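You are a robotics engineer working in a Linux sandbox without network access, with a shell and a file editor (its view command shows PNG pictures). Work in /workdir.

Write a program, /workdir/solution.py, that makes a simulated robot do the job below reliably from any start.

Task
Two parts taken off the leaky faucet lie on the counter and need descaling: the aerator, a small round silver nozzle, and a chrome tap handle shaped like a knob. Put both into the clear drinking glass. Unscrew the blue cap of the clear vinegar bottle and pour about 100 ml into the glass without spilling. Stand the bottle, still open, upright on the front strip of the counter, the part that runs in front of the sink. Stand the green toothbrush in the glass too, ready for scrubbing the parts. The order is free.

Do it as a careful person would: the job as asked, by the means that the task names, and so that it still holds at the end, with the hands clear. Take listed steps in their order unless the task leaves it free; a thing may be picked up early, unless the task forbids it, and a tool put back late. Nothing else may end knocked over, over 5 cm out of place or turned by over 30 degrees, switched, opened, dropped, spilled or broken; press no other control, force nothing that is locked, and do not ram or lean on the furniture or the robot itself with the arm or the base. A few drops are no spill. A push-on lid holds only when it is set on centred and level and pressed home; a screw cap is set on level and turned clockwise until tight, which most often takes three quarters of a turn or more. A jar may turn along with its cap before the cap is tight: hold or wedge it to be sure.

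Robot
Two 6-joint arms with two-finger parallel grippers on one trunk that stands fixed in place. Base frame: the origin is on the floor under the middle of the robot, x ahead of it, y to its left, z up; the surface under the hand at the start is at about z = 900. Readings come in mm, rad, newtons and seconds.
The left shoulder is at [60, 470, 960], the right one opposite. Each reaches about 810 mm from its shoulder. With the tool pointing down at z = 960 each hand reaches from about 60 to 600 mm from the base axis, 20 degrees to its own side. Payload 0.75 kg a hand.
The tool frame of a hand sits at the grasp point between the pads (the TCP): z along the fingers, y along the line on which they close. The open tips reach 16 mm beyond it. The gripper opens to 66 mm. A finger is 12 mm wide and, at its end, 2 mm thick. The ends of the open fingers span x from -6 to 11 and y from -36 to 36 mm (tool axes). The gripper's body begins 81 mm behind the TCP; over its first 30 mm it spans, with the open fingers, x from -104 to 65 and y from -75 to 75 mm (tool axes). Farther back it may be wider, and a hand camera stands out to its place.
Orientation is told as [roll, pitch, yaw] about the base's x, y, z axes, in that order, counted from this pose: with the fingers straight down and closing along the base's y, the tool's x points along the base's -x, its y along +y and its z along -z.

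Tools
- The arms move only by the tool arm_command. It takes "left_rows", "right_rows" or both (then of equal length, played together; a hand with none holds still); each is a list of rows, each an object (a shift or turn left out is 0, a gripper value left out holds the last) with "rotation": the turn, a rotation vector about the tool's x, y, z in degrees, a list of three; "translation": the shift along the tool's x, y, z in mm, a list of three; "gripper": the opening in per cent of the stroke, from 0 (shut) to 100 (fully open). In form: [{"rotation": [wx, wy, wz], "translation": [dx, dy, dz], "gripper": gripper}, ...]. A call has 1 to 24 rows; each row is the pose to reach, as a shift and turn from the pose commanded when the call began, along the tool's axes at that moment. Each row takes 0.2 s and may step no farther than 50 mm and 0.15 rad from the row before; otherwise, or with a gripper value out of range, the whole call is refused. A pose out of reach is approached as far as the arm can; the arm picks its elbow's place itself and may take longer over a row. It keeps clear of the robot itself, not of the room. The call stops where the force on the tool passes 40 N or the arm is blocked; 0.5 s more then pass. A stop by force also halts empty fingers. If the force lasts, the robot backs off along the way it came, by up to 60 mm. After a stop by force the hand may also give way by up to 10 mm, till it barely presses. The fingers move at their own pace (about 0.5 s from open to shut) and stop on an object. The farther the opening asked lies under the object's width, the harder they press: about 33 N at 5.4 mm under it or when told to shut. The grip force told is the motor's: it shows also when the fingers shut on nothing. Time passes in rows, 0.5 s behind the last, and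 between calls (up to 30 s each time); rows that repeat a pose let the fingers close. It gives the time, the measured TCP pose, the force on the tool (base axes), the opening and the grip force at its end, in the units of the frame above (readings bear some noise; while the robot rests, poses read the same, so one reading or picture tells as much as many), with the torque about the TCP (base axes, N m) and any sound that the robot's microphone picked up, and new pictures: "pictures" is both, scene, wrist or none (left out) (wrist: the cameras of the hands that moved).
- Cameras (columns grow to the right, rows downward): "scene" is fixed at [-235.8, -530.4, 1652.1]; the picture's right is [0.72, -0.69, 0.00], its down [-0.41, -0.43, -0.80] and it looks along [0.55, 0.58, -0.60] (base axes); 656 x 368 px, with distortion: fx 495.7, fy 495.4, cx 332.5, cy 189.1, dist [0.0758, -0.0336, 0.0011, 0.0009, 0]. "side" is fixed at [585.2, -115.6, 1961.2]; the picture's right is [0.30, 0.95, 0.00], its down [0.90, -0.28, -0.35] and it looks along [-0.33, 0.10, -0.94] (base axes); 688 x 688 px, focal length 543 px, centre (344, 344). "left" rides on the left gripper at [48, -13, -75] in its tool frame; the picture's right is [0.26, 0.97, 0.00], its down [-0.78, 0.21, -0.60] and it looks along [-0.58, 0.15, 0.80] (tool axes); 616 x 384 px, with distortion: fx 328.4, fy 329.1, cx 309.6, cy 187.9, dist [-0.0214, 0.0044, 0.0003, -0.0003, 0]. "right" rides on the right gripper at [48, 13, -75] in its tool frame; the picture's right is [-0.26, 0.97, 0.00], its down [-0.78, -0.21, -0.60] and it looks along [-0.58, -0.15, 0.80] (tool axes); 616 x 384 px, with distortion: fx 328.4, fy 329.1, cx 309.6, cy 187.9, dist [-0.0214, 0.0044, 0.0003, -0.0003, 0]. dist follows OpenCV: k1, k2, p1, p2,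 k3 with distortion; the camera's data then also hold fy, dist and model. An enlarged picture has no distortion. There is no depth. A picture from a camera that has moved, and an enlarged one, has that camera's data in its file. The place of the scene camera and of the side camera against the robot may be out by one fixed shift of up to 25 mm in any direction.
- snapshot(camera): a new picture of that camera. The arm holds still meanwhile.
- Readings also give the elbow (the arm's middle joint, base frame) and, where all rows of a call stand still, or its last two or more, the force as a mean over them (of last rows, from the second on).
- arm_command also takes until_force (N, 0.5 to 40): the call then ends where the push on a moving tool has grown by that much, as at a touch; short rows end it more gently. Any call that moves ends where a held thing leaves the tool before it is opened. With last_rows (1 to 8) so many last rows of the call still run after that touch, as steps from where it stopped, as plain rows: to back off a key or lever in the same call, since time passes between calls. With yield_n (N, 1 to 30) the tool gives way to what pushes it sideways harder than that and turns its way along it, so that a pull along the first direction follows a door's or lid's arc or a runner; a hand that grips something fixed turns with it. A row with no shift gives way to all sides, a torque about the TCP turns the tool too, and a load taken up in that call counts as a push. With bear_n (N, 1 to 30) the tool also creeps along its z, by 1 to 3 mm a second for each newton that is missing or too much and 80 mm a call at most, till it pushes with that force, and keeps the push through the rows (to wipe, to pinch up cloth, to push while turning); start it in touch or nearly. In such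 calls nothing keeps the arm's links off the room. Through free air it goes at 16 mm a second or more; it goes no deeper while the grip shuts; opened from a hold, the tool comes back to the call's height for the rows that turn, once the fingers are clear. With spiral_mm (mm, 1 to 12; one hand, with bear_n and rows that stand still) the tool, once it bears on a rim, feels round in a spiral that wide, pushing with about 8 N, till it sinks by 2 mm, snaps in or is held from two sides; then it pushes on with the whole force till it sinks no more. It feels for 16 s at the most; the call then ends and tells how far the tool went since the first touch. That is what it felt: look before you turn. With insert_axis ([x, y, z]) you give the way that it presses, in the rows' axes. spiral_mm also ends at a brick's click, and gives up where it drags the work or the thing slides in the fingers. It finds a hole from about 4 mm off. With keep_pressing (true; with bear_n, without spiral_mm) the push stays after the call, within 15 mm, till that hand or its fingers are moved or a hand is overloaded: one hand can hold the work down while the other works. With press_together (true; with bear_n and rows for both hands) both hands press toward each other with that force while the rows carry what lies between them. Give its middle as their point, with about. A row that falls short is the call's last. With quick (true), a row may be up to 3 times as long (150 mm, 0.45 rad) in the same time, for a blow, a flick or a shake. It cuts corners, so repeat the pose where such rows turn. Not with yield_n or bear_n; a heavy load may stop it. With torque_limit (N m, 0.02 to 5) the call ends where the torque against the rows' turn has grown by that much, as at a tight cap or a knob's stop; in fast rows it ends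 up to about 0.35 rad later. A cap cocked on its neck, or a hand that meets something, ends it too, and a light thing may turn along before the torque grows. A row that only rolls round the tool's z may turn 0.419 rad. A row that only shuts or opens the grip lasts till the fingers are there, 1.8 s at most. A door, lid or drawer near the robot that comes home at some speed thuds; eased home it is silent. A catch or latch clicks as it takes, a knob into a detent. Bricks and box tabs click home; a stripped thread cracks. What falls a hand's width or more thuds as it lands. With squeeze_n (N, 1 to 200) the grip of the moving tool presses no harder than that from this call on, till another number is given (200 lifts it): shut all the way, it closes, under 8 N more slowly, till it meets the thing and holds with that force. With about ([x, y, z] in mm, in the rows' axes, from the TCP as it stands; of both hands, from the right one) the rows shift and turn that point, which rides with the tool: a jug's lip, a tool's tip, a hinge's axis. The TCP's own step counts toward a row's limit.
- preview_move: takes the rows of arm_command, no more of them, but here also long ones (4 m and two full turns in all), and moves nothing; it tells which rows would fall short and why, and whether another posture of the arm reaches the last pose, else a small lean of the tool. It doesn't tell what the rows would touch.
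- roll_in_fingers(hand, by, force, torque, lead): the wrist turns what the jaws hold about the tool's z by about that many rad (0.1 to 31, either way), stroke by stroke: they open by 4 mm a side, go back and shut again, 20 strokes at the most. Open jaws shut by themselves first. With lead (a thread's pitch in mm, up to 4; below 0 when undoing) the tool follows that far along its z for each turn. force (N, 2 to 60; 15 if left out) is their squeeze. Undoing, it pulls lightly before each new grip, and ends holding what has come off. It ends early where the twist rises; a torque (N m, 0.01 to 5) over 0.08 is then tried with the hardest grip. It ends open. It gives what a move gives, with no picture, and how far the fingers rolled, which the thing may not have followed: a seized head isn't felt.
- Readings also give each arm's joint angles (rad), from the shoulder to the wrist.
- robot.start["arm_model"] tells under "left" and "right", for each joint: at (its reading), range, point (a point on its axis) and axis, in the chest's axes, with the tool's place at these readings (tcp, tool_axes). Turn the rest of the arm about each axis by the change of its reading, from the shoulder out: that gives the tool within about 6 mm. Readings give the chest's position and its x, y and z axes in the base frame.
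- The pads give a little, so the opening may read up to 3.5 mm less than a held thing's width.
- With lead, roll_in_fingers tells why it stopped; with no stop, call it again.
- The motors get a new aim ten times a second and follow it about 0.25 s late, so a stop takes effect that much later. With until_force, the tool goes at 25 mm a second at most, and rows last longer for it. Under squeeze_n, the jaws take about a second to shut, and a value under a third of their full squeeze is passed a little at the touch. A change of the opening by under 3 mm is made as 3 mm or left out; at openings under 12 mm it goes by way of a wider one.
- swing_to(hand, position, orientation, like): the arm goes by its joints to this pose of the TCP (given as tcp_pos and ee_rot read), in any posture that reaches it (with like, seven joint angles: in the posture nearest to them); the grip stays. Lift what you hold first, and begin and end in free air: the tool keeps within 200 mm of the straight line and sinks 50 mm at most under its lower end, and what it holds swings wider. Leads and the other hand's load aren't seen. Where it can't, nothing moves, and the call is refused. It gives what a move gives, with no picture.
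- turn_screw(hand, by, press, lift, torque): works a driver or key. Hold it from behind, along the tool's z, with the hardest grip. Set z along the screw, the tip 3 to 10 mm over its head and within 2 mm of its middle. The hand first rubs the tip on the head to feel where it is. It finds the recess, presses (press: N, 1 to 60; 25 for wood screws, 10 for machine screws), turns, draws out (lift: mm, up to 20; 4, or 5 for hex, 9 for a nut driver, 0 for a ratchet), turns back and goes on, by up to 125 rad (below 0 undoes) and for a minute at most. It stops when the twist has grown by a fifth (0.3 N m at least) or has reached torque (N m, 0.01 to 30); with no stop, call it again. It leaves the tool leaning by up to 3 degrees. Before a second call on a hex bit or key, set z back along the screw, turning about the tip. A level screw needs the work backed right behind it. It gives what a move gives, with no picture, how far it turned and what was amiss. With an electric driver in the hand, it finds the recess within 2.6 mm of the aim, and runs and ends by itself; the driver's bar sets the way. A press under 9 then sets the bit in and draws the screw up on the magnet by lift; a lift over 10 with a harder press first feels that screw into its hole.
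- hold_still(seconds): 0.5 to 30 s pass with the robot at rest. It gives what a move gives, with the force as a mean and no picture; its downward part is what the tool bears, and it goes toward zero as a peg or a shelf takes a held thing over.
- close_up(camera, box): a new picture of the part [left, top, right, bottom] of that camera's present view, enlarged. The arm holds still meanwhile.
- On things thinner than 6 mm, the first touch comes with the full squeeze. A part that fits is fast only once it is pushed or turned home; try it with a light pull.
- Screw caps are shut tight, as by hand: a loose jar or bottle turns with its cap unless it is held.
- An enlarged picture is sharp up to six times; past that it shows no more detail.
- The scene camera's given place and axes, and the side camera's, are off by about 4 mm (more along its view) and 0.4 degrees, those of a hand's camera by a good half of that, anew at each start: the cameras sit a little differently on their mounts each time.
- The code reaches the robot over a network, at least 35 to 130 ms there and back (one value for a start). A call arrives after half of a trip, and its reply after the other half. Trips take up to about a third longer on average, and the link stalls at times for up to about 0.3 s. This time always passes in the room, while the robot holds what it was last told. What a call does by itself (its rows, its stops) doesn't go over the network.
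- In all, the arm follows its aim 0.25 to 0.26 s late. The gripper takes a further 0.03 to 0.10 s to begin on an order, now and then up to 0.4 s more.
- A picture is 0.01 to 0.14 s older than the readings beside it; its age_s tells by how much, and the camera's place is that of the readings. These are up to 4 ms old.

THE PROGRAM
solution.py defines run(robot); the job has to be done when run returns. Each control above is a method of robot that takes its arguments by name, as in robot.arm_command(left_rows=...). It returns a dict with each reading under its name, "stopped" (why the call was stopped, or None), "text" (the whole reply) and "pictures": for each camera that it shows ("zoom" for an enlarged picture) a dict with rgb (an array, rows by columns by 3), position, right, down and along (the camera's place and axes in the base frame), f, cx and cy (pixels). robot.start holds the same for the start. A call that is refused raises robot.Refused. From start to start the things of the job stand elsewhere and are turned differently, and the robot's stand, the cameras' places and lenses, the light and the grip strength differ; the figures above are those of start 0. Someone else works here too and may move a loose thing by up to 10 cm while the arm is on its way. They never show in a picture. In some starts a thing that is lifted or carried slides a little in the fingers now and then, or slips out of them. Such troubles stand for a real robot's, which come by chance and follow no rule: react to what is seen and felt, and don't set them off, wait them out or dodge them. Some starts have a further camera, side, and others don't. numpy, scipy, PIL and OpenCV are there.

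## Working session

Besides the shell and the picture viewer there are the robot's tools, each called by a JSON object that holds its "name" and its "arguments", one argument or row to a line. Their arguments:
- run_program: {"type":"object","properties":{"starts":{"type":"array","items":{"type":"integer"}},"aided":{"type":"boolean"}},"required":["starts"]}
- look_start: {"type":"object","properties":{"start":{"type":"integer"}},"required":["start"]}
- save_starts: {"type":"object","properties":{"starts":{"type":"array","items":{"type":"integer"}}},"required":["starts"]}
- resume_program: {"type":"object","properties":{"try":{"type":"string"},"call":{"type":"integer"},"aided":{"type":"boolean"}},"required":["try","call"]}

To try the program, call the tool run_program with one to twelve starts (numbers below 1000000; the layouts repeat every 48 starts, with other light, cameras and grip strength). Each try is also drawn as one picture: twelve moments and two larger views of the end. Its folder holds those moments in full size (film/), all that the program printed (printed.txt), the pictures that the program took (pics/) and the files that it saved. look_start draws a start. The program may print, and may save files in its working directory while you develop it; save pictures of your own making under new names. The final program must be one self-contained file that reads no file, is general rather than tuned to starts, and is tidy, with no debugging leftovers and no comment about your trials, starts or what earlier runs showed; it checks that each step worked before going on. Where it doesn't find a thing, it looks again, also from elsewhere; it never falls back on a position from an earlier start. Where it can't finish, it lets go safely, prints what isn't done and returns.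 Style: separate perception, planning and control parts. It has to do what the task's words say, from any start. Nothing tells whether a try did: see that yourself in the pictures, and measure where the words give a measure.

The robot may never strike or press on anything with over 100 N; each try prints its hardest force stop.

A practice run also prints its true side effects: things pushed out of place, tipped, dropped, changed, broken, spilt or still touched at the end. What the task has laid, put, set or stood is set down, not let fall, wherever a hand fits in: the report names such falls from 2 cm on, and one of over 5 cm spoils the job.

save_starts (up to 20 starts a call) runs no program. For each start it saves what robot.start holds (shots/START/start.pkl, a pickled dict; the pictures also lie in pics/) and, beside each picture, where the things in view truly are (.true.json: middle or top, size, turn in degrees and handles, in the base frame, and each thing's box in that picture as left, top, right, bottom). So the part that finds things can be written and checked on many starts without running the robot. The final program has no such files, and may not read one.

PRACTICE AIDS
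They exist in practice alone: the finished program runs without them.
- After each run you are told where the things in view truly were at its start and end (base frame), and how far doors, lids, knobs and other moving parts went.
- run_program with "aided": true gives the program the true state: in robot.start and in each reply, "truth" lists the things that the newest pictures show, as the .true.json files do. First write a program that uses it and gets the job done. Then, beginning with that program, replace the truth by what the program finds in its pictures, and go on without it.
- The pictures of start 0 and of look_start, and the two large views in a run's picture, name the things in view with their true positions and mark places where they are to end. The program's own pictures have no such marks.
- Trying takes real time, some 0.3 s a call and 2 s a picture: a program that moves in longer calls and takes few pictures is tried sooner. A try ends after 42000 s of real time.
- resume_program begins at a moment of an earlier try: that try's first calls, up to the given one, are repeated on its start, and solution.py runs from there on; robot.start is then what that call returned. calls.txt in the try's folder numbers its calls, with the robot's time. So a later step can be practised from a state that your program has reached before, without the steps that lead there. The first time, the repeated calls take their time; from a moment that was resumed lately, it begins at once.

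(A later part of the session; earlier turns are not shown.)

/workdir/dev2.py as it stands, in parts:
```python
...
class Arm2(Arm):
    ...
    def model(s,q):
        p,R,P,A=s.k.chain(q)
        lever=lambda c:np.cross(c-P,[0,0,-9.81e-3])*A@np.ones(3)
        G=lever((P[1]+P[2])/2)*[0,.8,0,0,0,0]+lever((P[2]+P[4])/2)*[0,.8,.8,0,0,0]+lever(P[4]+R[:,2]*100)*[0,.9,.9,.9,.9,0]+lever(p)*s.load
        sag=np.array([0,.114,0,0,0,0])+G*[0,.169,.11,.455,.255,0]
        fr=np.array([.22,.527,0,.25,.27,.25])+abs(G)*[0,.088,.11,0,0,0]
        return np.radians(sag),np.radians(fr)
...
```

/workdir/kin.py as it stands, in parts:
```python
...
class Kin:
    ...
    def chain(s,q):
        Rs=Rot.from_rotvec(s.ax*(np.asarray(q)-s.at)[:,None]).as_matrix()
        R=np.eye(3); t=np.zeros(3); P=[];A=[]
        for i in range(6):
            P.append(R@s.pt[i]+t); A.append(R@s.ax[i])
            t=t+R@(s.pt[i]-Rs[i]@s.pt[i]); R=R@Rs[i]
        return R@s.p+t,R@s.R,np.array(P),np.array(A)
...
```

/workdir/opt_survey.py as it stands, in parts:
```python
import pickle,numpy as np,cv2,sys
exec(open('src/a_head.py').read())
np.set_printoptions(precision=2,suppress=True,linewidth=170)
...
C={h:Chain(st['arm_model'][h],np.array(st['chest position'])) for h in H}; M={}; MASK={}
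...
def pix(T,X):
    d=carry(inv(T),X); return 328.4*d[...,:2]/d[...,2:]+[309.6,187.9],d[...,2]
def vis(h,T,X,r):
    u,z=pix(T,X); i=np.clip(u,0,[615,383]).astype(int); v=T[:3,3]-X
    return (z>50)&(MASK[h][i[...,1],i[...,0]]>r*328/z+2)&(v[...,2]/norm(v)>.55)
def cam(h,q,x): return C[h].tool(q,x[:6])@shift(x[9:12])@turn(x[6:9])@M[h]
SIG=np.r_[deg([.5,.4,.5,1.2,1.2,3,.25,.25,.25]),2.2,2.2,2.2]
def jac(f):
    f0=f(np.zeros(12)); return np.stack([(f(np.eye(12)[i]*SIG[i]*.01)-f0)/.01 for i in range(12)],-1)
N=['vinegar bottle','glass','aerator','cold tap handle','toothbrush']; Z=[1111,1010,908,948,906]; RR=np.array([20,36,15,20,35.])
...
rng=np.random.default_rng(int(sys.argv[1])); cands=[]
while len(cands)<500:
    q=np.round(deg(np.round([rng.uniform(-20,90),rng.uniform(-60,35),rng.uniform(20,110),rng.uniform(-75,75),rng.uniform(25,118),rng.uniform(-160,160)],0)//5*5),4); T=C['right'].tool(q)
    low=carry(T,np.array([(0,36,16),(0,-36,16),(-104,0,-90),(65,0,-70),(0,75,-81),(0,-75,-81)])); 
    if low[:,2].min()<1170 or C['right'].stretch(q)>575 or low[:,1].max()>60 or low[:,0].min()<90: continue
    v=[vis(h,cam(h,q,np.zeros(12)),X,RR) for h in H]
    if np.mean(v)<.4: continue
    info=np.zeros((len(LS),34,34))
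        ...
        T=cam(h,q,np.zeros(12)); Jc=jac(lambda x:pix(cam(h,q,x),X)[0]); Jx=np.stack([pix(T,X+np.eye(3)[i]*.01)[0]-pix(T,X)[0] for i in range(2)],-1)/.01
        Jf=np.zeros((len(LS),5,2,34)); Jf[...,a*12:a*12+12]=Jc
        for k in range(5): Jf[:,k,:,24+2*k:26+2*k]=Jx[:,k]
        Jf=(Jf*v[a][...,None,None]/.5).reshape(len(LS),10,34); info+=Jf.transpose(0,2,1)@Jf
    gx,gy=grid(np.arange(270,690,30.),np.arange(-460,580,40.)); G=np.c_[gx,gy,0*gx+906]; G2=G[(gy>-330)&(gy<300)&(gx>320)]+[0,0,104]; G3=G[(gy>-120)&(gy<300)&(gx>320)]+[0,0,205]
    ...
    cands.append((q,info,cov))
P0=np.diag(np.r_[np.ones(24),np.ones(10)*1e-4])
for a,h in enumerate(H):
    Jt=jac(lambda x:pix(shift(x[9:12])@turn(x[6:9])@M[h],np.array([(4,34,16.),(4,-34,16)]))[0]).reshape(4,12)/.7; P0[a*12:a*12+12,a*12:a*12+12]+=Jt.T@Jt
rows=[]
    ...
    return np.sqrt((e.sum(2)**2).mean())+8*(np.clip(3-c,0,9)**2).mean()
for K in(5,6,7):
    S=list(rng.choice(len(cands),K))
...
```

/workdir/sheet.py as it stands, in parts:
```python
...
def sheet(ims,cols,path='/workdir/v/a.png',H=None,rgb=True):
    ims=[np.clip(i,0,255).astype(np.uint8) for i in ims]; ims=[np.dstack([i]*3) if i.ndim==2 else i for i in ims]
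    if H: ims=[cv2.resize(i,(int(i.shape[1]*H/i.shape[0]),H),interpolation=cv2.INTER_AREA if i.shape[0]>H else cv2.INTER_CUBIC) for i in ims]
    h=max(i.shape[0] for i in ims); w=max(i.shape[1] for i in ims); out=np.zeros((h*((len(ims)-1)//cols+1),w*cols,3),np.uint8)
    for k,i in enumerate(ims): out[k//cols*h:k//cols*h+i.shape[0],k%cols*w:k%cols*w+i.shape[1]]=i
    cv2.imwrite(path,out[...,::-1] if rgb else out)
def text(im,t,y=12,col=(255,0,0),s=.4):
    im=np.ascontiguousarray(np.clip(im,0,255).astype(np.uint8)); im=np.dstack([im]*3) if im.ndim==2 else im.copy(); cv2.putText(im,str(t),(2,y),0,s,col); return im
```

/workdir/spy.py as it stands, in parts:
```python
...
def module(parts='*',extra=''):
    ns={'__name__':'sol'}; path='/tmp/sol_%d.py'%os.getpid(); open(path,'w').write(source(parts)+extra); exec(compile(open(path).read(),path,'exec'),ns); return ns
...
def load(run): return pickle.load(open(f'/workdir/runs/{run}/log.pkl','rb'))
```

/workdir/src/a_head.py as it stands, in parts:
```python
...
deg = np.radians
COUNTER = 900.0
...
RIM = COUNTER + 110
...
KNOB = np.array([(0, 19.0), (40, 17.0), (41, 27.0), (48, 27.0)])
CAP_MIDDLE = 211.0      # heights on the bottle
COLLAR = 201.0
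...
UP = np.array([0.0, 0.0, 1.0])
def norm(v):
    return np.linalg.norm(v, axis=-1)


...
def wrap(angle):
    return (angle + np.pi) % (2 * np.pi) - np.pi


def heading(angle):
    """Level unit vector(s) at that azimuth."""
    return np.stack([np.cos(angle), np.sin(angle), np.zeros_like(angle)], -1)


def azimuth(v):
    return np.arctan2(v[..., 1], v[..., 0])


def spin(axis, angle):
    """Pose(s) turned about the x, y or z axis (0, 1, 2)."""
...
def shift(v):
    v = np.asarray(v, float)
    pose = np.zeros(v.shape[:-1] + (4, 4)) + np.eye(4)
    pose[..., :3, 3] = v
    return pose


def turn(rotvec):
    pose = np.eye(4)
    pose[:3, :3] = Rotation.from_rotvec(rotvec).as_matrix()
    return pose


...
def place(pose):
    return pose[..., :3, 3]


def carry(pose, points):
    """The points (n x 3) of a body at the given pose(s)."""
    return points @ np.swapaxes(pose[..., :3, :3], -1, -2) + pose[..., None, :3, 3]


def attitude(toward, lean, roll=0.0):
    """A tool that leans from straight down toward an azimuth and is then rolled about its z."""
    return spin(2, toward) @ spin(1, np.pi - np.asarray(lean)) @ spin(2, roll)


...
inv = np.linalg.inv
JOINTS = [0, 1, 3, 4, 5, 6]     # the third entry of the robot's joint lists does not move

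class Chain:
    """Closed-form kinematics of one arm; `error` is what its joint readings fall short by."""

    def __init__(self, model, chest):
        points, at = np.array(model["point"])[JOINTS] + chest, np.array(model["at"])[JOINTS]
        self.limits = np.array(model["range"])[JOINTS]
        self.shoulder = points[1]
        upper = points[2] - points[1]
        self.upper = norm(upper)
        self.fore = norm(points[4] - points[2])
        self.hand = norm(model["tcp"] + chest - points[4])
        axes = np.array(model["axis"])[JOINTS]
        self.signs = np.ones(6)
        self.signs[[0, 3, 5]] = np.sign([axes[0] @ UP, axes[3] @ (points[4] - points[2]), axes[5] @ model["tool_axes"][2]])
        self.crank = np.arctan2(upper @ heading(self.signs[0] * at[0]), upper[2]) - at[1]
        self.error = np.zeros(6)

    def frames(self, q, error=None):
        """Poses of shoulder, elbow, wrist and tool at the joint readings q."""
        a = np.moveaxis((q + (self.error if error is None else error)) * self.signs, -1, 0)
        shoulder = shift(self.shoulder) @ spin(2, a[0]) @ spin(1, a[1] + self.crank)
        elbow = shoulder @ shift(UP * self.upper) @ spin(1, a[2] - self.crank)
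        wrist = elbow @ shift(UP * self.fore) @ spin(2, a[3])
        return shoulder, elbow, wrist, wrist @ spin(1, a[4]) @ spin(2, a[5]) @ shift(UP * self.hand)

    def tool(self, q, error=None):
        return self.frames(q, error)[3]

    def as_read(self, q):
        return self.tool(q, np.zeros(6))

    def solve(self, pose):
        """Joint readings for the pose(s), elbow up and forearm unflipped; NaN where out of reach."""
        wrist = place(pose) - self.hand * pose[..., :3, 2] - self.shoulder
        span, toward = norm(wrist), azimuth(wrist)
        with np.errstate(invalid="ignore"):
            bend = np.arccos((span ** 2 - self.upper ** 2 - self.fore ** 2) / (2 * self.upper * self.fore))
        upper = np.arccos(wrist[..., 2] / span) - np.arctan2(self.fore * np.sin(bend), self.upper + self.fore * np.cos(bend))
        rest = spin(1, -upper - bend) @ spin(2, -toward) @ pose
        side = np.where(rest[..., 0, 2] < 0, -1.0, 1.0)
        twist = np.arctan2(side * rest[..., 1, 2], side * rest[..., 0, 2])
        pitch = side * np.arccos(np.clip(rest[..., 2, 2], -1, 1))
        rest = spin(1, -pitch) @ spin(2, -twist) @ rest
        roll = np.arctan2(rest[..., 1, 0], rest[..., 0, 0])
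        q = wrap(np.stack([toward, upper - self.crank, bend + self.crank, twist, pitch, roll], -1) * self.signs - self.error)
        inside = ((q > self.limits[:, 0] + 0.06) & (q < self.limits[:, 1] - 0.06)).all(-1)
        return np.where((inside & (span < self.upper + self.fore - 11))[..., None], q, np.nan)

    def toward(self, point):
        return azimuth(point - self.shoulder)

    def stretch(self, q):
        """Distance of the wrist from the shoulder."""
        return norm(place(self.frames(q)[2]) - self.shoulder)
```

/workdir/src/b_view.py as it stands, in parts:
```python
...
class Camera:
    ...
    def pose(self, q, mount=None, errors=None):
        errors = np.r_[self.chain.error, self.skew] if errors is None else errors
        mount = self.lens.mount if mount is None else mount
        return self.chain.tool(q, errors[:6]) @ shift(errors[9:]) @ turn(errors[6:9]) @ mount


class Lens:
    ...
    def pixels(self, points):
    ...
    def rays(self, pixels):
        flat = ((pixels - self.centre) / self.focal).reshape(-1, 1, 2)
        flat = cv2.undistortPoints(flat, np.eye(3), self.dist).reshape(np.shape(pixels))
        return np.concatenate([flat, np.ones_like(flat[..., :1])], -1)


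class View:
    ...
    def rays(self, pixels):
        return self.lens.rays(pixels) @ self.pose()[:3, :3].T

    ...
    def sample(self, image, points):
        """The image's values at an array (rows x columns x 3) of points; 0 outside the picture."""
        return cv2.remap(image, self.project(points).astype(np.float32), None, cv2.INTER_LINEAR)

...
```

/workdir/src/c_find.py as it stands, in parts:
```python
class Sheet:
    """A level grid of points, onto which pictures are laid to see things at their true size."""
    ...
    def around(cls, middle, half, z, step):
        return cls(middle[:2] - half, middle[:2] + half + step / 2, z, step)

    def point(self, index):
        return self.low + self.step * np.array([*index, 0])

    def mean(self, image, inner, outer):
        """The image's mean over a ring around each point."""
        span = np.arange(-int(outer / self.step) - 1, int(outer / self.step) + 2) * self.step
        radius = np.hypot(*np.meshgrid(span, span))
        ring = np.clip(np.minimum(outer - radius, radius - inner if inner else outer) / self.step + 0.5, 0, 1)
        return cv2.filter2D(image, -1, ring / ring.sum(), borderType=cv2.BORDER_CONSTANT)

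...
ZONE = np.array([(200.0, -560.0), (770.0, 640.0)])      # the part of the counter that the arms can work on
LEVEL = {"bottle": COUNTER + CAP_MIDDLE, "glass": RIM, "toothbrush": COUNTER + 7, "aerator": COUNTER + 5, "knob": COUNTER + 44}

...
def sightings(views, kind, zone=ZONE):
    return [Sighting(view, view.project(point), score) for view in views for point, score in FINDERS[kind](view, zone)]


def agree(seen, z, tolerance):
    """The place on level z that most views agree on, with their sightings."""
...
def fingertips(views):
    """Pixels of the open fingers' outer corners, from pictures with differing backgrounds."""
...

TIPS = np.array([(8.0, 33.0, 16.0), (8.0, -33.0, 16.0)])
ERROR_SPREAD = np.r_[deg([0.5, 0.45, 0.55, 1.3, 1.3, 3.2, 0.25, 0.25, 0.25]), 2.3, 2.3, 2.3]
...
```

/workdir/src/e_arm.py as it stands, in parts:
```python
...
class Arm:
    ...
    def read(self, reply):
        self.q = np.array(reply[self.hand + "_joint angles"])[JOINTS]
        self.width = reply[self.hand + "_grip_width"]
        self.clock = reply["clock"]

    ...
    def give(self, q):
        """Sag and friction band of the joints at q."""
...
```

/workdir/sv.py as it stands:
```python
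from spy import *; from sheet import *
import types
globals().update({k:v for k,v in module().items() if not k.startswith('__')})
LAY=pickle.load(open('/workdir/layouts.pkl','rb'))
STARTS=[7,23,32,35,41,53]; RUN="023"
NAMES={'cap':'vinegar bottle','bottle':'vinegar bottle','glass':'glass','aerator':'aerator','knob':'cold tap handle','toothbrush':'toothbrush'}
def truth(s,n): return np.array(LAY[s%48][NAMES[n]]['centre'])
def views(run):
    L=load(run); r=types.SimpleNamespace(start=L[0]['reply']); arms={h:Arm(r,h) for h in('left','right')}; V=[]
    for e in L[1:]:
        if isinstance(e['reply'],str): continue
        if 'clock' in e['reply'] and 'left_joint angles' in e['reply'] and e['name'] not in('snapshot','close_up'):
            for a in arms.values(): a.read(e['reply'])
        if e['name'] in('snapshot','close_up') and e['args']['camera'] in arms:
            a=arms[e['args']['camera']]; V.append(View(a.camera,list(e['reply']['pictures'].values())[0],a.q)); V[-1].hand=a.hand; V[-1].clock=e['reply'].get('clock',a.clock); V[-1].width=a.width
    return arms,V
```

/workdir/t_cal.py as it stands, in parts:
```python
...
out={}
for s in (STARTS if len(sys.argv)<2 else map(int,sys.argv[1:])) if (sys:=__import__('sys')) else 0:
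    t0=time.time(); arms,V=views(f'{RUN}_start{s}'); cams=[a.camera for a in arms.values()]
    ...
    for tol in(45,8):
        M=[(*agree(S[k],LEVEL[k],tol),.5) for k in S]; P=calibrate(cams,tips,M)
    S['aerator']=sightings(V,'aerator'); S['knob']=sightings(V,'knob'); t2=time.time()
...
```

```bash
cd /workdir && cat > t_cal5.py <<'EOF'
from sv import *
import sys
np.set_printoptions(precision=2)
D=pickle.load(open('marks.pkl','rb')); K=list(D); A={k:Arm(types.SimpleNamespace(start=D[k]['start']),k[1]) for k in K}
def torque(a,q):
    s,_=a.give(q); return (np.degrees(s)-[0,.114,0,0,0,0])/[1,.169,.11,.455,.255,1]
for k in K:
    d=D[k]; d['G']=np.array([torque(A[k],q) for q in d['tab'][1]]); h=k[1]; T={}
    for e in load(f'{RUN}_start{k[0]}'):
        r=e['reply']
        if h+'_tcp_pos' in r:
            P=shift(r[h+'_tcp_pos']); P[:3,:3]=Rotation.from_euler('xyz',r[h+'_ee_rot']).as_matrix()@np.diag([-1,1,-1.]); T.setdefault(tuple(np.array(r[h+'_joint angles'])[JOINTS]),P)
    i,q,m,f=d['tab']; c=A[k].chain; read=np.array([T[tuple(x)] for x in q]); nom=c.as_read(q); given=nom@m
    M0=np.eye(4); M0[:3,:3]=Rotation.from_matrix((inv(read)@given)[:,:3,:3]).mean().as_matrix(); M0[:3,3]=[47.66,-12.62*A[k].side,-75]; d['M0']=M0
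    mix=given.copy(); mix[:,:3,3]=place(read@M0)
    d['m']={'given':m,'q':np.array([M0]*len(q)),'tcp':inv(nom)@read@M0,'mix':inv(nom)@mix}
def fit(k,terms,Z=(1111,1009,906,903.5),sp=ERROR_SPREAD):
    d=D[k]; c=A[k].camera; X=d['X'].copy(); X[:,2]=Z; X[2]-=36.5*heading(d['yaw']); i,q,_,f=d['tab']; G=d['G']; m=d['m'][terms[0]]; terms=terms[1:]
    sizes={'shift':3,'tilt':2,'G':4,'sgn':4,'len':3,'f':3,'tool':3,'scale':6,'comp':0,'comp2':1}
    def res(x,soft=True):
        e=x[:12]*sp; p={}; n=12
        for t in terms: p[t]=x[n:n+sizes[t]]; n+=sizes[t]
        dq=0*q; ff=f
        if 'scale' in p: dq=dq+deg(.5)*p['scale']*q
        if 'G' in p: dq=dq+deg(1)*np.r_[0,p['G']*[.2,.2,.5,.5],0]*G
        if 'sgn' in p: dq=dq+deg(.3)*np.r_[0,p['sgn'],0]*np.tanh(G*20)
        T=c.chain.tool(q+dq,e[:6])
        if 'len' in p:
            F=c.chain.frames(q+dq,e[:6]); T=shift(1.5*(F[0][:,:3,2]*p['len'][0]+F[1][:,:3,2]*p['len'][1]+T[:,:3,2]*p['len'][2]))@T
        if 'tilt' in p: T=shift(c.chain.shoulder)@turn(deg(.5)*np.r_[p['tilt'],0])@shift(-c.chain.shoulder)@T
        if 'shift' in p: T=shift(p['shift']*6)@T
        if 'comp' in p: T=shift(place(c.chain.as_read(A[k].q))-place(c.chain.tool(A[k].q,e[:6])))@T
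        if 'tool' in p: T=T@turn(deg(1)*p['tool'])
        if 'f' in p: ff=f*(1+p['f'][0]*.005)+p['f'][1:]/200
        M=shift(e[9:])@turn(e[6:9]); l=carry(inv(T@M@m),X[i,None])[:,0]; r=(l[:,:2]/l[:,2:]-ff)*328
        if not soft: return r
        r=r/np.array([.4,.3,.4,.8])[i,None]
        t=(c.lens.pixels(carry(inv(M@d['M0']),TIPS))-d['tip'])/1.5; r=np.vstack([r,t])
        return np.r_[(r/np.sqrt(1+norm(r)[:,None]/2)).ravel(),x]
    o=least_squares(res,np.zeros(12+sum(sizes[t] for t in terms)),method='lm',ftol=1e-4); 
    return o.cost*2+np.linalg.slogdet(o.jac.T@o.jac)[1],np.median(norm(res(o.x,False))),o.x,res(o.x,False)
if __name__=='__main__':
  for t in sys.argv[1:]:
    R=[fit(k,t.split('+')) for k in K]; print(t,'%.0f'%sum(r[0] for r in R),'med %.2f'%np.mean([r[1] for r in R]),'mean',np.mean([r[2][12:] for r in R],0),'sd',np.std([r[2][12:] for r in R],0),flush=True)
  for k,r in zip(K,R):
    e=r[2][:12]*ERROR_SPREAD; c=A[k].chain; comp=place(c.as_read(A[k].q))-place(c.tool(A[k].q,e[:6])); e[:9]=np.degrees(e[:9]); print(k,'%.2f'%r[1],e[:6],e[6:9],e[9:],r[2][12:15]*6,r[2][15:],'comp',comp)
EOF
export OMP_NUM_THREADS=1 OPENBLAS_NUM_THREADS=1; python3 t_cal5.py given q tcp mix given+shift q+shift mix+shift tcp+comp tcp+shift+tilt tcp+shift+G tcp+shift+sgn tcp+shift+len tcp+shift+f tcp+shift+scale tcp+shift
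```

```text
given 1639 med 0.81 mean [] sd []
q 1714 med 0.88 mean [] sd []
tcp 1635 med 0.84 mean [] sd []
mix 1647 med 0.82 mean [] sd []
given+shift 1486 med 0.55 mean [ 0.51  0.04 -0.13] sd [0.45 0.29 0.4 ]
q+shift 1568 med 0.63 mean [ 0.46  0.07 -0.21] sd [0.46 0.33 0.45]
mix+shift 1495 med 0.54 mean [ 0.52  0.05 -0.24] sd [0.43 0.3  0.42]
tcp+comp 1754 med 0.98 mean [] sd []
tcp+shift+tilt 1465 med 0.43 mean [ 0.48  0.05 -0.07  0.05  0.42] sd [0.43 0.32 0.34 0.34 0.88]
tcp+shift+G 1611 med 0.51 mean [ 0.57  0.1  -0.19  0.02  0.23  0.21  0.14] sd [0.43 0.32 0.42 0.15 0.29 0.27 0.19]
tcp+shift+sgn 1551 med 0.56 mean [ 0.51  0.07 -0.23 -0.02 -0.01  0.04  0.15] sd [0.46 0.31 0.39 0.28 0.22 0.08 0.18]
tcp+shift+len 1514 med 0.54 mean [ 0.54  0.1  -0.21 -0.41 -0.04 -0.06] sd [0.44 0.34 0.37 0.39 0.42 0.61]
tcp+shift+f 1544 med 0.55 mean [ 0.5   0.05 -0.26  0.11  0.38 -0.06] sd [0.47 0.31 0.39 0.22 0.39 0.32]
tcp+shift+scale 1706 med 0.48 mean [ 0.56 -0.   -0.24 -0.01  0.19  0.02 -0.09 -0.02  0.02] sd [0.47 0.35 0.43 0.31 0.32 0.18 0.17 0.22 0.06]
tcp+shift 1501 med 0.58 mean [ 0.49  0.06 -0.25] sd [0.45 0.32 0.4 ]
(7, 'left') 0.88 [ 0.28 -0.   -0.44 -1.78  3.14 -3.12] [-0.07 -0.28  0.02] [ 0.81  1.93 -1.44] [ 8.42  1.59 -3.51] [] comp [10.15 -4.61 -2.59]
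(7, 'right') 0.54 [-0.33  0.07 -0.03  0.02  1.41 -3.24] [-0.11 -0.31 -0.01] [ 0.86  0.89 -2.8 ] [ 2.34  2.33 -0.31] [] comp [4.62 1.3  0.04]
(23, 'left') 1.01 [-1.19 -0.37 -0.23  3.8   0.61  1.96] [ 0.   -0.13 -0.02] [ 3.18 -1.36 -2.96] [ 2.65  4.18 -4.3 ] [] comp [ 5.33 -0.37 -3.43]
(23, 'right') 0.43 [-0.5  -0.32 -0.37  1.28  1.8  -1.37] [-0.01 -0.04  0.01] [-1.15  1.71  0.12] [ 4.49 -0.42 -3.81] [] comp [ 6.69 -2.12 -3.25]
(32, 'left') 0.46 [ 0.64  0.09 -0.48 -2.5   2.22  2.47] [ 0.09 -0.01 -0.04] [-0.27 -1.06  1.88] [ 4.88 -2.18 -3.75] [] comp [ 6.52 -5.51 -2.34]
(32, 'right') 0.33 [0.09 0.24 0.36 0.47 1.13 0.65] [-0.07  0.09  0.01] [1.37 0.01 1.3 ] [ 7.07 -1.65  1.85] [] comp [ 3.77 -1.93  2.67]
(35, 'left') 0.51 [-0.18  0.14  0.41  0.68 -0.02 -0.26] [-0.28 -0.03 -0.01] [-2.15  1.64 -1.3 ] [ 0.29 -0.08  0.57] [] comp [0.21 1.49 2.63]
(35, 'right') 0.52 [ 0.85  0.23  0.16 -2.6  -0.01  0.71] [-0.02  0.14  0.02] [-1.   -2.49 -1.09] [ 2.12  2.85 -1.06] [] comp [-0.56  5.    1.55]
(41, 'left') 0.52 [ 0.87  0.39  0.03 -2.67  0.37  0.25] [-0.21 -0.14 -0.03] [-1.77  0.74 -0.36] [ 1.11 -0.79  1.31] [] comp [-0.06 -5.1   1.58]
(41, 'right') 0.74 [ 1.3   0.22 -0.15 -3.59 -0.05 -0.22] [0.08 0.06 0.02] [-1.29 -0.65 -2.69] [-0.51  0.84 -1.44] [] comp [-1.27  6.37 -0.16]
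(53, 'left') 0.69 [ 0.29 -0.41 -0.26 -0.65  0.91 -2.65] [-0.1   0.04 -0.03] [-2.93  2.21  4.09] [ 2.74 -0.03 -4.87] [] comp [ 4.16 -0.97 -3.04]
(53, 'right') 0.33 [-0.62 -0.1   0.42  2.16 -0.78  1.66] [-0.27 -0.02  0.01] [-0.6   1.13 -2.04] [-0.12 -1.97  1.62] [] comp [-1.62 -4.52  1.56]
```

```bash
cd /workdir && export OMP_NUM_THREADS=1 OPENBLAS_NUM_THREADS=1; python3 - <<'EOF'
from t_cal5 import *
SP=np.r_[deg([.7,.7,.7,2.2,2,2.5,.25,.25,.25]),2.3,2.3,2.3,deg([1,1,1.]),8,8,8]
def B(c,e): return shift(c.shoulder+e[15:])@turn(e[12:15])@shift(-c.shoulder)
def one(k,e,g,mode):
    d=D[k]; c=A[k].camera; X=d['X'].copy(); X[:,2]=np.array([1111,1010,907,905])+g[:4]; X[2]-=(36.5+g[4])*heading(d['yaw']); i,q,_,f=d['tab']; m=d['m'][mode]
    M=shift(e[9:12])@turn(e[6:9]); l=carry(inv(B(c.chain,e)@c.chain.tool(q,e[:6])@M@m),X[i,None])[:,0]; r=(l[:,:2]/l[:,2:]-f)*328
    T=TIPS.copy(); sg=A[k].side; near=0 if sg>0 else 1
    T[near]+=[g[5],sg*g[6],0]; T[1-near]+=[g[7],-sg*g[8],0]
    return r,c.lens.pixels(carry(inv(M@d['M0']),T))-d['tip'],i
def res(x,mode):
    g=x[-9:]; out=[]
    for n,k in enumerate(K):
        r,t,i=one(k,x[18*n:18*n+18]*SP,g,mode); r=r/np.array([.4,.3,.4,.9])[i,None]; out+=[(r/np.sqrt(1+norm(r)[:,None]/2)).ravel(),t.ravel()/.5,x[18*n:18*n+18]]
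    return np.r_[np.concatenate(out),g/[3,.5,3,3,3,3,3,3,3]]
sp=[]
for n,k in enumerate(K):
    m=np.zeros((len(D[k]['tab'][0])*2+22,18*len(K)+9)); m[:,18*n:18*n+18]=1; m[:,-9:]=1; sp.append(m)
m=np.zeros((9,18*len(K)+9)); m[:,-9:]=1; sp=np.vstack(sp+[m])
from scipy.optimize._numdiff import approx_derivative
for mode in('q','given','mix','tcp'):
    x=np.zeros(18*len(K)+9)
    for it in range(25):
        J=approx_derivative(res,x,sparsity=sp,method='2-point',abs_step=1e-5,args=(mode,)).toarray(); x-=np.linalg.lstsq(J,res(x,mode),rcond=None)[0]
    g=x[-9:]; R=[one(k,x[18*n:18*n+18]*SP,g,mode) for n,k in enumerate(K)]; r=np.vstack([a[0] for a in R]); i=np.concatenate([a[2] for a in R])
    print(mode,(res(x,mode)**2).sum().round(),g,[np.percentile(norm(r[i==j]),[50,90]).round(2).tolist() for j in range(4)])
E=x[:-9].reshape(-1,18)*SP; F=E.copy(); F[:,:9]*=57.3; F[:,12:15]*=57.3
for k,e in zip(K,F): print(k[0],k[1][0],e[:6],e[6:9],e[9:12].round(1),e[12:15],e[15:].round(1))
print(F.std(0))
for z in(920,1050,1150):
  for yy in(0,200,400):
    row=[]
    for xx in(200,300,400,500):
        er=[]
        for k,e in zip(K,E):
            c=A[k].chain; p=np.array([xx,A[k].side*(470-yy),z]); q=c.solve(shift(p)@attitude(c.toward(p),0.))
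            er.append(place(B(c,e)@c.tool(q,e[:6]))-p)
        row.append(np.sqrt((np.array(er)**2).mean(0)).round(1))
    print(z,yy,*row)
EOF
```

```text
q 513.0 [ 1.85 -0.08 -0.76 -2.18  0.36 -0.03 -0.24  0.22  0.37] [[0.4, 0.86], [0.42, 1.07], [0.38, 0.93], [0.66, 1.49]]
given 399.0 [ 2.01 -0.11  0.13 -2.52  0.51  0.12 -0.12  0.37  0.27] [[0.27, 0.62], [0.23, 1.23], [0.33, 0.64], [0.61, 1.36]]
mix 414.0 [ 2.07 -0.08  0.17 -2.56  0.65  0.23 -0.15  0.49  0.33] [[0.28, 0.58], [0.28, 1.26], [0.31, 0.66], [0.61, 1.35]]
tcp 433.0 [ 1.95 -0.07 -0.11 -2.49  0.56  0.2  -0.23  0.46  0.31] [[0.35, 0.77], [0.26, 1.1], [0.29, 0.74], [0.66, 1.41]]
7 l [ 0.14 -0.97  0.11 -1.99  2.93 -2.98] [-0.09 -0.14 -0.05] [ 1.2  0.7 -4.1] [ 0.68  1.13 -0.28] [ 8.5 -0.1  2.7]
7 r [-0.1  -0.02 -0.09  0.06  1.43 -3.18] [-0.11 -0.33 -0.09] [ 1.2  0.9 -2.4] [-0.05  0.19 -0.2 ] [2.3 1.4 1.9]
23 l [-0.39 -0.74 -0.06  3.81  0.53  2.05] [-0.02 -0.14  0.06] [ 3.7 -1.6 -3.2] [0.11 0.75 0.81] [2.1 4.2 0.2]
23 r [-0.16 -0.44 -0.33  1.3   1.77 -1.34] [ 0.03 -0.09  0.  ] [-1.   1.8  0.5] [-0.02  0.7  -0.33] [ 4.1 -0.8  0.8]
32 l [ 0.24 -0.48 -0.3  -2.48  2.19  2.56] [ 0.11 -0.02 -0.02] [ 0.  -1.4  1.1] [ 0.34  0.89 -0.47] [ 5.8 -2.6  1.5]
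32 r [0.02 0.18 0.38 0.46 1.09 0.74] [-0.05  0.07 -0.06] [1.7 0.2 1.4] [-0.2   0.2   0.05] [ 6.2 -2.   5.5]
35 l [-0.06  0.64  0.2   0.73  0.12 -0.08] [-0.34 -0.09  0.1 ] [-2.3  1.2 -0.4] [ 0.08 -0.69  0.13] [1.  1.  1.4]
35 r [ 0.24  0.34  0.08 -2.6  -0.    0.68] [0.02 0.09 0.05] [-0.8 -2.1 -0. ] [-0.06 -0.33  0.5 ] [ 0.7  2.7 -0.5]
41 l [ 0.29 -0.    0.03 -2.68  0.41  0.29] [-0.22 -0.18 -0.01] [-1.5  0.5  0. ] [ 0.49  0.2  -0.59] [ 1.4 -1.2  3.9]
41 r [ 0.37  0.18 -0.22 -3.57 -0.03 -0.18] [0.1  0.05 0.01] [-1.1 -0.3 -3. ] [-0.18  0.6   0.75] [-1.7  2.5  5.4]
53 l [ 0.11 -0.72 -0.28 -0.65  0.9  -2.88] [-0.12  0.07 -0.24] [-2.8  2.   3.8] [ 0.23  0.66 -0.22] [ 2.5  0.5 -0.7]
53 r [-0.22 -0.09  0.42  2.13 -0.81  1.78] [-0.24 -0.06 -0.1 ] [-0.3  1.4 -1.8] [ 0.24  0.11 -0.45] [-1.3 -1.8  1.7]
[0.22 0.47 0.24 2.16 1.02 1.91 0.13 0.12 0.09 1.77 1.31 2.2  0.26 0.5  0.46 2.92 2.03 1.98]
920 0 [1.1 4.  2.3] [1.1 2.5 1.8] [1.1 1.6 1.4] [1.1 1.3 1.1]
920 200 [3.6 4.3 1.9] [2.1 3.7 1.4] [1.3 3.1 1. ] [0.8 2.7 0.7]
920 400 [3.5 4.6 2.6] [2.6 4.3 2. ] [1.7 4.  1.6] [nan nan nan]
1050 0 [1.  4.  2.4] [1.  2.9 1.9] [1.  1.8 1.5] [1.  0.9 1.1]
1050 200 [4.7 4.5 2. ] [3.  3.8 1.5] [1.8 3.1 1. ] [1.  2.6 0.7]
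1050 400 [4.6 4.9 2.6] [3.3 4.5 2. ] [nan nan nan] [nan nan nan]
1150 0 [1.3 3.1 2.3] [1.2 2.2 1.9] [1.2 1.1 1.4] [1.3 0.9 1.1]
1150 200 [4.9 4.6 2. ] [3.1 3.7 1.4] [1.9 2.9 1. ] [nan nan nan]
1150 400 [4.7 5.3 2.5] [nan nan nan] [nan nan nan] [nan nan nan]
```

```bash
cd /workdir && python3 - <<'EOF'
s=open('src/a_head.py').read()
old=s[s.index('class Chain:'):]
new='''class Chain:
    """Closed-form kinematics of one arm.

    `error` holds what the six joint readings fall short by, then the turn and the shift by which
    the arm's foot sits off its given place.
    """

    def __init__(self, model, chest):
        points, at = np.array(model["point"])[JOINTS] + chest, np.array(model["at"])[JOINTS]
        self.limits = np.array(model["range"])[JOINTS]
        self.shoulder = points[1]
        upper = points[2] - points[1]
        self.upper = norm(upper)
        self.fore = norm(points[4] - points[2])
        self.hand = norm(model["tcp"] + chest - points[4])
        axes = np.array(model["axis"])[JOINTS]
        self.signs = np.ones(6)
        self.signs[[0, 3, 5]] = np.sign([axes[0] @ UP, axes[3] @ (points[4] - points[2]), axes[5] @ model["tool_axes"][2]])
        self.crank = np.arctan2(upper @ heading(self.signs[0] * at[0]), upper[2]) - at[1]
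        self.error = np.zeros(12)

    def foot(self, error):
        return shift(self.shoulder + error[9:12]) @ turn(error[6:9])

    def frames(self, q, error=None):
        """Poses of shoulder, elbow, wrist and tool at the joint readings q."""
        error = self.error if error is None else error
        a = np.moveaxis((q + error[:6]) * self.signs, -1, 0)
        shoulder = self.foot(error) @ spin(2, a[0]) @ spin(1, a[1] + self.crank)
        elbow = shoulder @ shift(UP * self.upper) @ spin(1, a[2] - self.crank)
        wrist = elbow @ shift(UP * self.fore) @ spin(2, a[3])
        return shoulder, elbow, wrist, wrist @ spin(1, a[4]) @ spin(2, a[5]) @ shift(UP * self.hand)

    def tool(self, q, error=None):
        return self.frames(q, error)[3]

    def as_read(self, q):
        return self.tool(q, np.zeros(12))

    def solve(self, pose):
        """Joint readings for the pose(s), elbow up and forearm unflipped; NaN where out of reach."""
        pose = inv(self.foot(self.error)) @ pose
        wrist = place(pose) - self.hand * pose[..., :3, 2]
        span, toward = norm(wrist), azimuth(wrist)
        with np.errstate(invalid="ignore"):
            bend = np.arccos((span ** 2 - self.upper ** 2 - self.fore ** 2) / (2 * self.upper * self.fore))
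        upper = np.arccos(wrist[..., 2] / span) - np.arctan2(self.fore * np.sin(bend), self.upper + self.fore * np.cos(bend))
        rest = spin(1, -upper - bend) @ spin(2, -toward) @ pose
        along, across = rest[..., 0, 2], rest[..., 1, 2]
        twist = np.arctan2(along * across, along ** 2 + 1e-4)
        pitch = np.arctan2(along * np.cos(twist) + across * np.sin(twist), rest[..., 2, 2])
        rest = spin(1, -pitch) @ spin(2, -twist) @ rest
        roll = np.arctan2(rest[..., 1, 0], rest[..., 0, 0])
        angles = np.stack([toward, upper - self.crank, bend + self.crank, twist, pitch, roll], -1)
        q = wrap(angles * self.signs - self.error[:6])
        inside = ((q > self.limits[:, 0] + 0.06) & (q < self.limits[:, 1] - 0.06)).all(-1)
        return np.where((inside & (span < self.upper + self.fore - 11))[..., None], q, np.nan)

    def toward(self, point):
        """Azimuth of the arm's plane through the point(s)."""
        foot = self.foot(self.error)
        return azimuth(heading(azimuth((point - place(foot)) @ foot[:3, :3])) @ foot[:3, :3].T)

    def aim(self, point, lean, roll=0.0):
        """The pose(s) with the TCP at the point and the tool in the arm's plane."""
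        return shift(point) @ attitude(self.toward(point), lean, roll)

    def stretch(self, q):
        """Distance of the wrist from the shoulder."""
        return norm(place(self.frames(q)[2]) - self.shoulder)
'''
open('src/a_head.py','w').write(s.replace(old,new))
s=open('src/b_view.py').read()
s=s.replace("shift(errors[9:]) @ turn(errors[6:9]) @ mount","shift(errors[15:]) @ turn(errors[12:15]) @ mount").replace("self.chain.tool(q, errors[:6])","self.chain.tool(q, errors[:12])")
open('src/b_view.py','w').write(s)
s=open('src/c_find.py').read()
s=s[:s.index('TIPS = np.array')]+'''TIPS = np.array([(8.25, 33.1, 16.0), (8.25, -33.1, 16.0)])
ERROR_SPREAD = np.r_[deg([0.35, 0.55, 0.35, 2.2, 1.6, 2.4, 0.4, 0.6, 0.6]), 4, 3, 3, deg([0.2, 0.2, 0.2]), 2, 2, 2]
ERROR_FREE = deg([(-15, 10, 85, 0, 85, 0), (15, 10, 85, 0, 85, 0), (0, 40, 55, 0, 85, 0), (0, 10, 55, 0, 115, 0)])


def calibrate(cameras, tips, marks):
    """Fit the arms' and cameras' errors so that all sightings of each mark (point, sightings, noise) meet.

    The errors are taken to be small where the hand points down in front of its shoulder (ERROR_FREE).
    """
    tables = []
    for camera in cameras:
        own = [(index, s, noise) for index, (_, seen, noise) in enumerate(marks) for s in seen if s.view.camera is camera]
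        tables.append([np.array(column) for column in zip(*[
            (index, s.view.q, s.view.lens.mount, s.view.lens.rays(s.pixel)[:2], noise) for index, s, noise in own])])
    start = np.array([point for point, _, _ in marks])
    count = len(ERROR_SPREAD) * len(cameras)

    def unpack(x):
        return x[:count].reshape(len(cameras), -1) * ERROR_SPREAD, start + np.pad(x[count:].reshape(-1, 2), ((0, 0), (0, 1)))

    def residuals(x, softness):
        errors, points = unpack(x)
        misses, priors = [], [x[:count]]
        for camera, error, table, tip in zip(cameras, errors, tables, tips):
            priors.append(place(camera.chain.tool(ERROR_FREE, error) - camera.chain.as_read(ERROR_FREE)).ravel() / 3.5)
            mount = shift(error[15:]) @ turn(error[12:15]) @ camera.lens.mount
            misses.append((camera.lens.pixels(carry(inv(mount), TIPS)) - tip) / 1.5)
            if table:
                index, q, mounts, flat, noise = table
                local = carry(inv(camera.pose(q, mounts, error)), points[index, None])[:, 0]
                misses.append((local[:, :2] / local[:, 2:] - flat) * camera.lens.focal / noise[:, None])
        misses = np.vstack(misses)
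        size = norm(misses)[:, None] / softness + 1e-9
        return np.r_[(misses * np.sqrt(np.log1p(size ** 2)) / size).ravel(), np.concatenate(priors)]

    x = np.r_[np.ravel([np.r_[camera.chain.error, camera.skew] / ERROR_SPREAD for camera in cameras]), np.zeros(2 * len(marks))]
    for softness in (20.0, 6.0, 2.0):
        x = least_squares(residuals, x, args=(softness,), max_nfev=12, ftol=1e-3).x
    errors, points = unpack(x)
    for camera, error in zip(cameras, errors):
        camera.chain.error, camera.skew = error[:12], error[12:]
    return points
'''
s=s.replace('''LEVEL = {"bottle": COUNTER + CAP_MIDDLE, "glass": RIM, "toothbrush": COUNTER + 7, "aerator": COUNTER + 5''','''LEVEL = {"bottle": COUNTER + CAP_MIDDLE, "glass": RIM, "toothbrush": COUNTER + 7, "aerator": COUNTER + 2.5''')
open('src/c_find.py','w').write(s)
s=open('src/a_head.py').read().replace("CAP_MIDDLE = 211.0 ","CAP_MIDDLE = 213.0 "); open('src/a_head.py','w').write(s)
s=open('t_cal.py').read().replace("T-41*","T-37*").replace("LEVEL[k],tol),.5)","LEVEL[k],tol),.3)").replace("    print()\n","    print()\n    if '-v' in sys.argv: print(np.array([np.r_[np.degrees(c.chain.error[:9]),c.chain.error[9:],np.degrees(c.skew[:3]),c.skew[3:]] for c in cams]).round(2))\n")
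s=s.replace("for s in (STARTS if len(sys.argv)<2 else map(int,sys.argv[1:])) if (sys:=__import__('sys')) else 0:","import sys\nfor s in STARTS:")
open('t_cal.py','w').write(s)
EOF
export OMP_NUM_THREADS=1 OPENBLAS_NUM_THREADS=1; python3 t_cal.py -v
```

```text
7 t 5.3 6.3 bot 9+5/16 [-0.9  0. ] 0.4 | gla 8+9/21 [-0.5 -0.5] 0.4 | too 2+3/5 [-0.9 -1.3] 0.2 | aer 7+6/115 [ 0.2 -2.8] 1.1 | kno 3+1/103 [-1. -7.] 0.8 | 
[[ 0.1 -0.2 -0.  -1.9  3.1 -3.  -0.3  0.6 -0.2  8.8 -2.8  0.6 -0.1 -0.1  0.   0.7  1.1 -3.5]
 [-0.   0.  -0.1  0.   1.4 -3.2 -0.   0.  -0.1  3.5 -0.3  0.5 -0.1 -0.3 -0.   1.8  1.1 -2.7]]
23 t 5.5 5.6 bot 4+4/10 [-1.2 -0.4] 0.2 | gla 10+10/22 [-0.6 -0.6] 0.4 | too 3+3/6 [-1.1  0.7] 0.4 | aer 7+6/110 [ 0.1 -0.7] 0.8 | kno 7+1/104 [0.  3.8] 1.2 | 
[[-0.3 -0.7 -0.1  3.7  0.6  1.9  0.2  0.5  0.9  1.7  3.3  0.3 -0.   0.1 -0.   2.9 -1.5 -3.9]
 [-0.1 -0.5 -0.4  1.3  1.8 -1.4  0.1  0.6 -0.3  3.8 -1.9 -0.6  0.  -0.1 -0.  -0.9  1.7  0.5]]
32 t 5.5 5.5 bot 6+3/11 [-0.8 -1.1] 0.2 | gla 9+10/22 [-1.3 -0.9] 0.3 | too 6+8/14 [0.9 0.5] 0.2 | aer 9+6/119 [ 0.1 -1.8] 0.4 | kno 5+0/112 [-4.3 -4.6] 2.0 | 
[[ 0.2 -0.3 -0.4 -2.5  2.2  2.5  0.3  0.3 -0.7  4.8 -0.5  0.1  0.1 -0.  -0.   0.3 -1.   1.6]
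 [-0.1  0.2  0.3  0.5  1.1  0.6  0.  -0.2 -0.1  4.4 -0.6  1.2 -0.   0.1  0.   1.4 -0.1  1.2]]
35 t 5.7 5.6 bot 10+6/18 [-1.1  1.7] 0.2 | gla 10+9/20 [-0.7  1.3] 0.2 | too 2+3/5 [-0.8  0.9] 0.3 | aer 8+4/108 [ 0.3 -0.8] 0.4 | kno 0+4/111 [ 81.5 154.6] 1.2 | 
[[-0.   0.6  0.2  0.7  0.1 -0.1 -0.1 -0.8  0.1  1.   0.4 -0.2 -0.3 -0.1  0.  -2.6  0.9 -0.9]
 [ 0.2  0.5 -0.1 -2.6 -0.   0.7 -0.1 -0.5  0.6 -0.1  2.5  0.5  0.1  0.1  0.  -0.5 -2.4 -0.2]]
41 t 5.7 5.7 bot 4+2/8 [-0.6 -1.1] 0.1 | gla 6+8/21 [-0.3 -0.8] 0.2 | too 6+9/15 [0.6 0.1] 0.2 | aer 6+6/106 [ 1.2 -1.8] 0.8 | kno 7+2/101 [-2.9 -0.2] 1.0 | 
[[ 0.2  0.5  0.1 -2.6  0.4  0.3  0.1 -0.5 -0.7  1.3  0.1  1.8 -0.1 -0.2 -0.  -0.7  1.6 -0.1]
 [ 0.3  0.2 -0.1 -3.5  0.  -0.3 -0.1 -0.1  0.9 -0.5  1.  -0.4  0.1  0.1  0.  -1.8 -0.7 -3.5]]
53 t 5.8 5.7 bot 7+2/11 [-1.4  0.6] 0.2 | gla 10+10/22 [-0.6  0.5] 0.2 | too 6+2/8 [-1.2  0.7] 0.2 | aer 9+7/112 [0.6 0.1] 0.6 | kno 5+0/114 [-1.2 -1. ] 0.2 | 
[[ 0.1 -0.6 -0.3 -0.6  0.9 -2.6  0.2  0.4 -0.1  2.1 -0.5 -1.6 -0.1  0.1  0.  -2.9  2.3  3.8]
 [-0.1 -0.1  0.3  2.1 -0.8  1.7  0.2 -0.1 -0.4 -1.2 -1.7  0.8 -0.2 -0.1  0.  -0.1  1.7 -2.2]]
```

```bash
cd /workdir && python3 - <<'EOF'
s=open('opt_survey.py').read()
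s=s.replace("exec(open('src/a_head.py').read())","from spy import module; globals().update({k:v for k,v in module().items() if not k.startswith('__')})")
s=s.replace("C[h].tool(q,x[:6])@shift(x[9:12])@turn(x[6:9])@M[h]","C[h].tool(q,x)@shift(x[15:])@turn(x[12:15])@M[h]").replace("SIG=np.r_[deg([.5,.4,.5,1.2,1.2,3,.25,.25,.25]),2.2,2.2,2.2]","SIG=ERROR_SPREAD")
s=s.replace("np.zeros(12)","np.zeros(18)").replace("np.eye(12)","np.eye(18)").replace("range(12)","range(18)").replace("34,34","46,46").replace(",34))",",46))").replace(",10,34)",",10,46)").replace("a*12:a*12+12","a*18:a*18+18").replace("24+2*k:26+2*k","36+2*k:38+2*k").replace("np.ones(24)","np.ones(36)")
s=s.replace("pix(shift(x[9:12])@turn(x[6:9])@M[h]","pix(shift(x[15:])@turn(x[12:15])@M[h]").replace("reshape(4,12)/.7;","reshape(4,18)/1.; Jt=np.vstack([Jt,jac(lambda x:place(C[h].tool(ERROR_FREE,x)).ravel()/3.5)]);").replace("x[:6]","x")
s=s.replace("Jf*v[a][...,None,None]/.5","Jf*(v[a]*[1/.35,1/.35,1/1.2,0,1/.4])[...,None,None]").replace("for K in(5,6,7)","for K in(8,)").replace("len(cands)<500","len(cands)<900").replace("stretch(q)>575","stretch(q)>588").replace("max()>60","max()>100").replace("rng.uniform(-60,35)","rng.uniform(-50,40)").replace("np.mean(v)<.4","np.mean(v)<.35")
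s=s.replace("(v[...,2]/norm(v)>.55)","(v[...,2]/norm(v)>.6)")
s+='''
'''
open('opt_survey.py','w').write(s)
EOF
export OMP_NUM_THREADS=1 OPENBLAS_NUM_THREADS=1; (timeout 550 python3 opt_survey.py 0 > o0.txt 2>&1 & timeout 550 python3 opt_survey.py 1 > o1.txt 2>&1; wait; cat o0.txt o1.txt)
```

```text
err [[ 0.73  0.78  0.73  0.47  0.68  0.42]
 [ 0.57  0.67  0.67  0.41  0.63  0.37]
 [ 0.62  0.57  0.83  0.37  0.63  0.53]
 [ 1.07  1.03  1.05  0.32  0.6   0.59]
 [98.07 98.06  1.07  0.32  0.59  0.58]
 [ 0.77  0.68  1.02  0.35  0.6   0.61]] worst 141.44411508823563 cover [  0   0   1  27  50  76  75  79 100  51  34  38  29  24  37  20  23]
8 8008.487435743473
[85, 10, 60, -60, 80, -150] [ 270.  -28. 1267.]
[30, 0, 65, 0, 60, -145] [ 489. -222. 1272.]
[70, -10, 40, -40, 85, -135] [ 282. -234. 1464.]
[5, -10, 45, 30, 90, 135] [ 371. -343. 1412.]
[75, -15, 55, -20, 65, 140] [ 212. -141. 1450.]
[0, -50, 90, 25, 80, 145] [ 220. -387. 1340.]
[55, 0, 40, 20, 65, 145] [ 260.  -76. 1445.]
[40, 5, 45, 15, 55, 150] [ 420. -113. 1399.]
err [[ 0.88  0.62  0.66  0.46  0.7   0.42]
 [ 0.64  0.53  0.63  0.4   0.65  0.37]
 [ 0.58  0.49  0.7   0.35  0.63  0.54]
 [ 1.04  1.02  0.94  0.31  0.6   0.61]
 [98.07 98.06  0.98  0.3   0.58  0.59]
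 [ 0.71  0.55  0.99  0.34  0.62  0.63]] worst 141.44333241001422 cover [ 0  0  1 47 60 72 76 58 62 75 84 36 34 25 24  6  4]
8 8008.363639411285
[55, -15, 65, -45, 80, -120] [ 361. -283. 1374.]
[70, 5, 45, 0, 60, 130] [ 232.    3. 1378.]
[30, 15, 60, 55, 55, 135] [ 478.  -74. 1251.]
[-20, -5, 50, 50, 105, 140] [ 389. -432. 1352.]
[65, 5, 60, -20, 70, 140] [ 327.  -49. 1249.]
[-10, -15, 40, 75, 75, 145] [ 264. -317. 1563.]
[40, -30, 60, -5, 80, 155] [ 254. -330. 1441.]
[85, -45, 45, -55, 115, 155] [ 202. -549. 1430.]
```

```bash
cd /workdir && cat >> sv.py <<'EOF'
def calibrated(run):
    import os
    arms,V=views(run); cams=[a.camera for a in arms.values()]
    for c in cams:
        px=np.concatenate([v.rgb[::4,::4].reshape(-1,3) for v in V if v.camera is c]); g=px.sum(1); c.white=np.median(px[g>=np.percentile(g,75)],0)
    f=f'/workdir/runs/{run}/cal.pkl'
    if not os.path.exists(f):
        tips=[fingertips([v for v in V if v.camera is c]) for c in cams]; S={k:sightings(V,k) for k in('bottle','glass','toothbrush')}
        for tol in(45,8): calibrate(cams,tips,[(*agree(S[k],LEVEL[k],tol),.3) for k in S])
        pickle.dump([(c.chain.error,c.skew) for c in cams],open(f,'wb'))
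    for c,e in zip(cams,pickle.load(open(f,'rb'))): c.chain.error,c.skew=e
    return arms,V
EOF
export OMP_NUM_THREADS=1 OPENBLAS_NUM_THREADS=1; python3 - <<'EOF'
from sv import *
ims=[]
for run in ['023_start7','023_start32','023_start35','022_start4','022_start14','022_start27']:
    s=int(run.split('start')[1]); arms,V=calibrated(run); sh=Sheet.around(truth(s,'knob'),45,948,.75); row=[]
    for v in V:
        if v.sample(v.clear,sh.points)[30:-30,30:-30].mean()>.9: row.append(text(v.sample(v.tone,sh.points)[::-1,::-1]*200,f'{s}'))
    ims+=[np.median(row,0)]+(row+[row[0]*0]*12)[:12]
sheet(ims,13)
EOF
```

```text
(no output)
```

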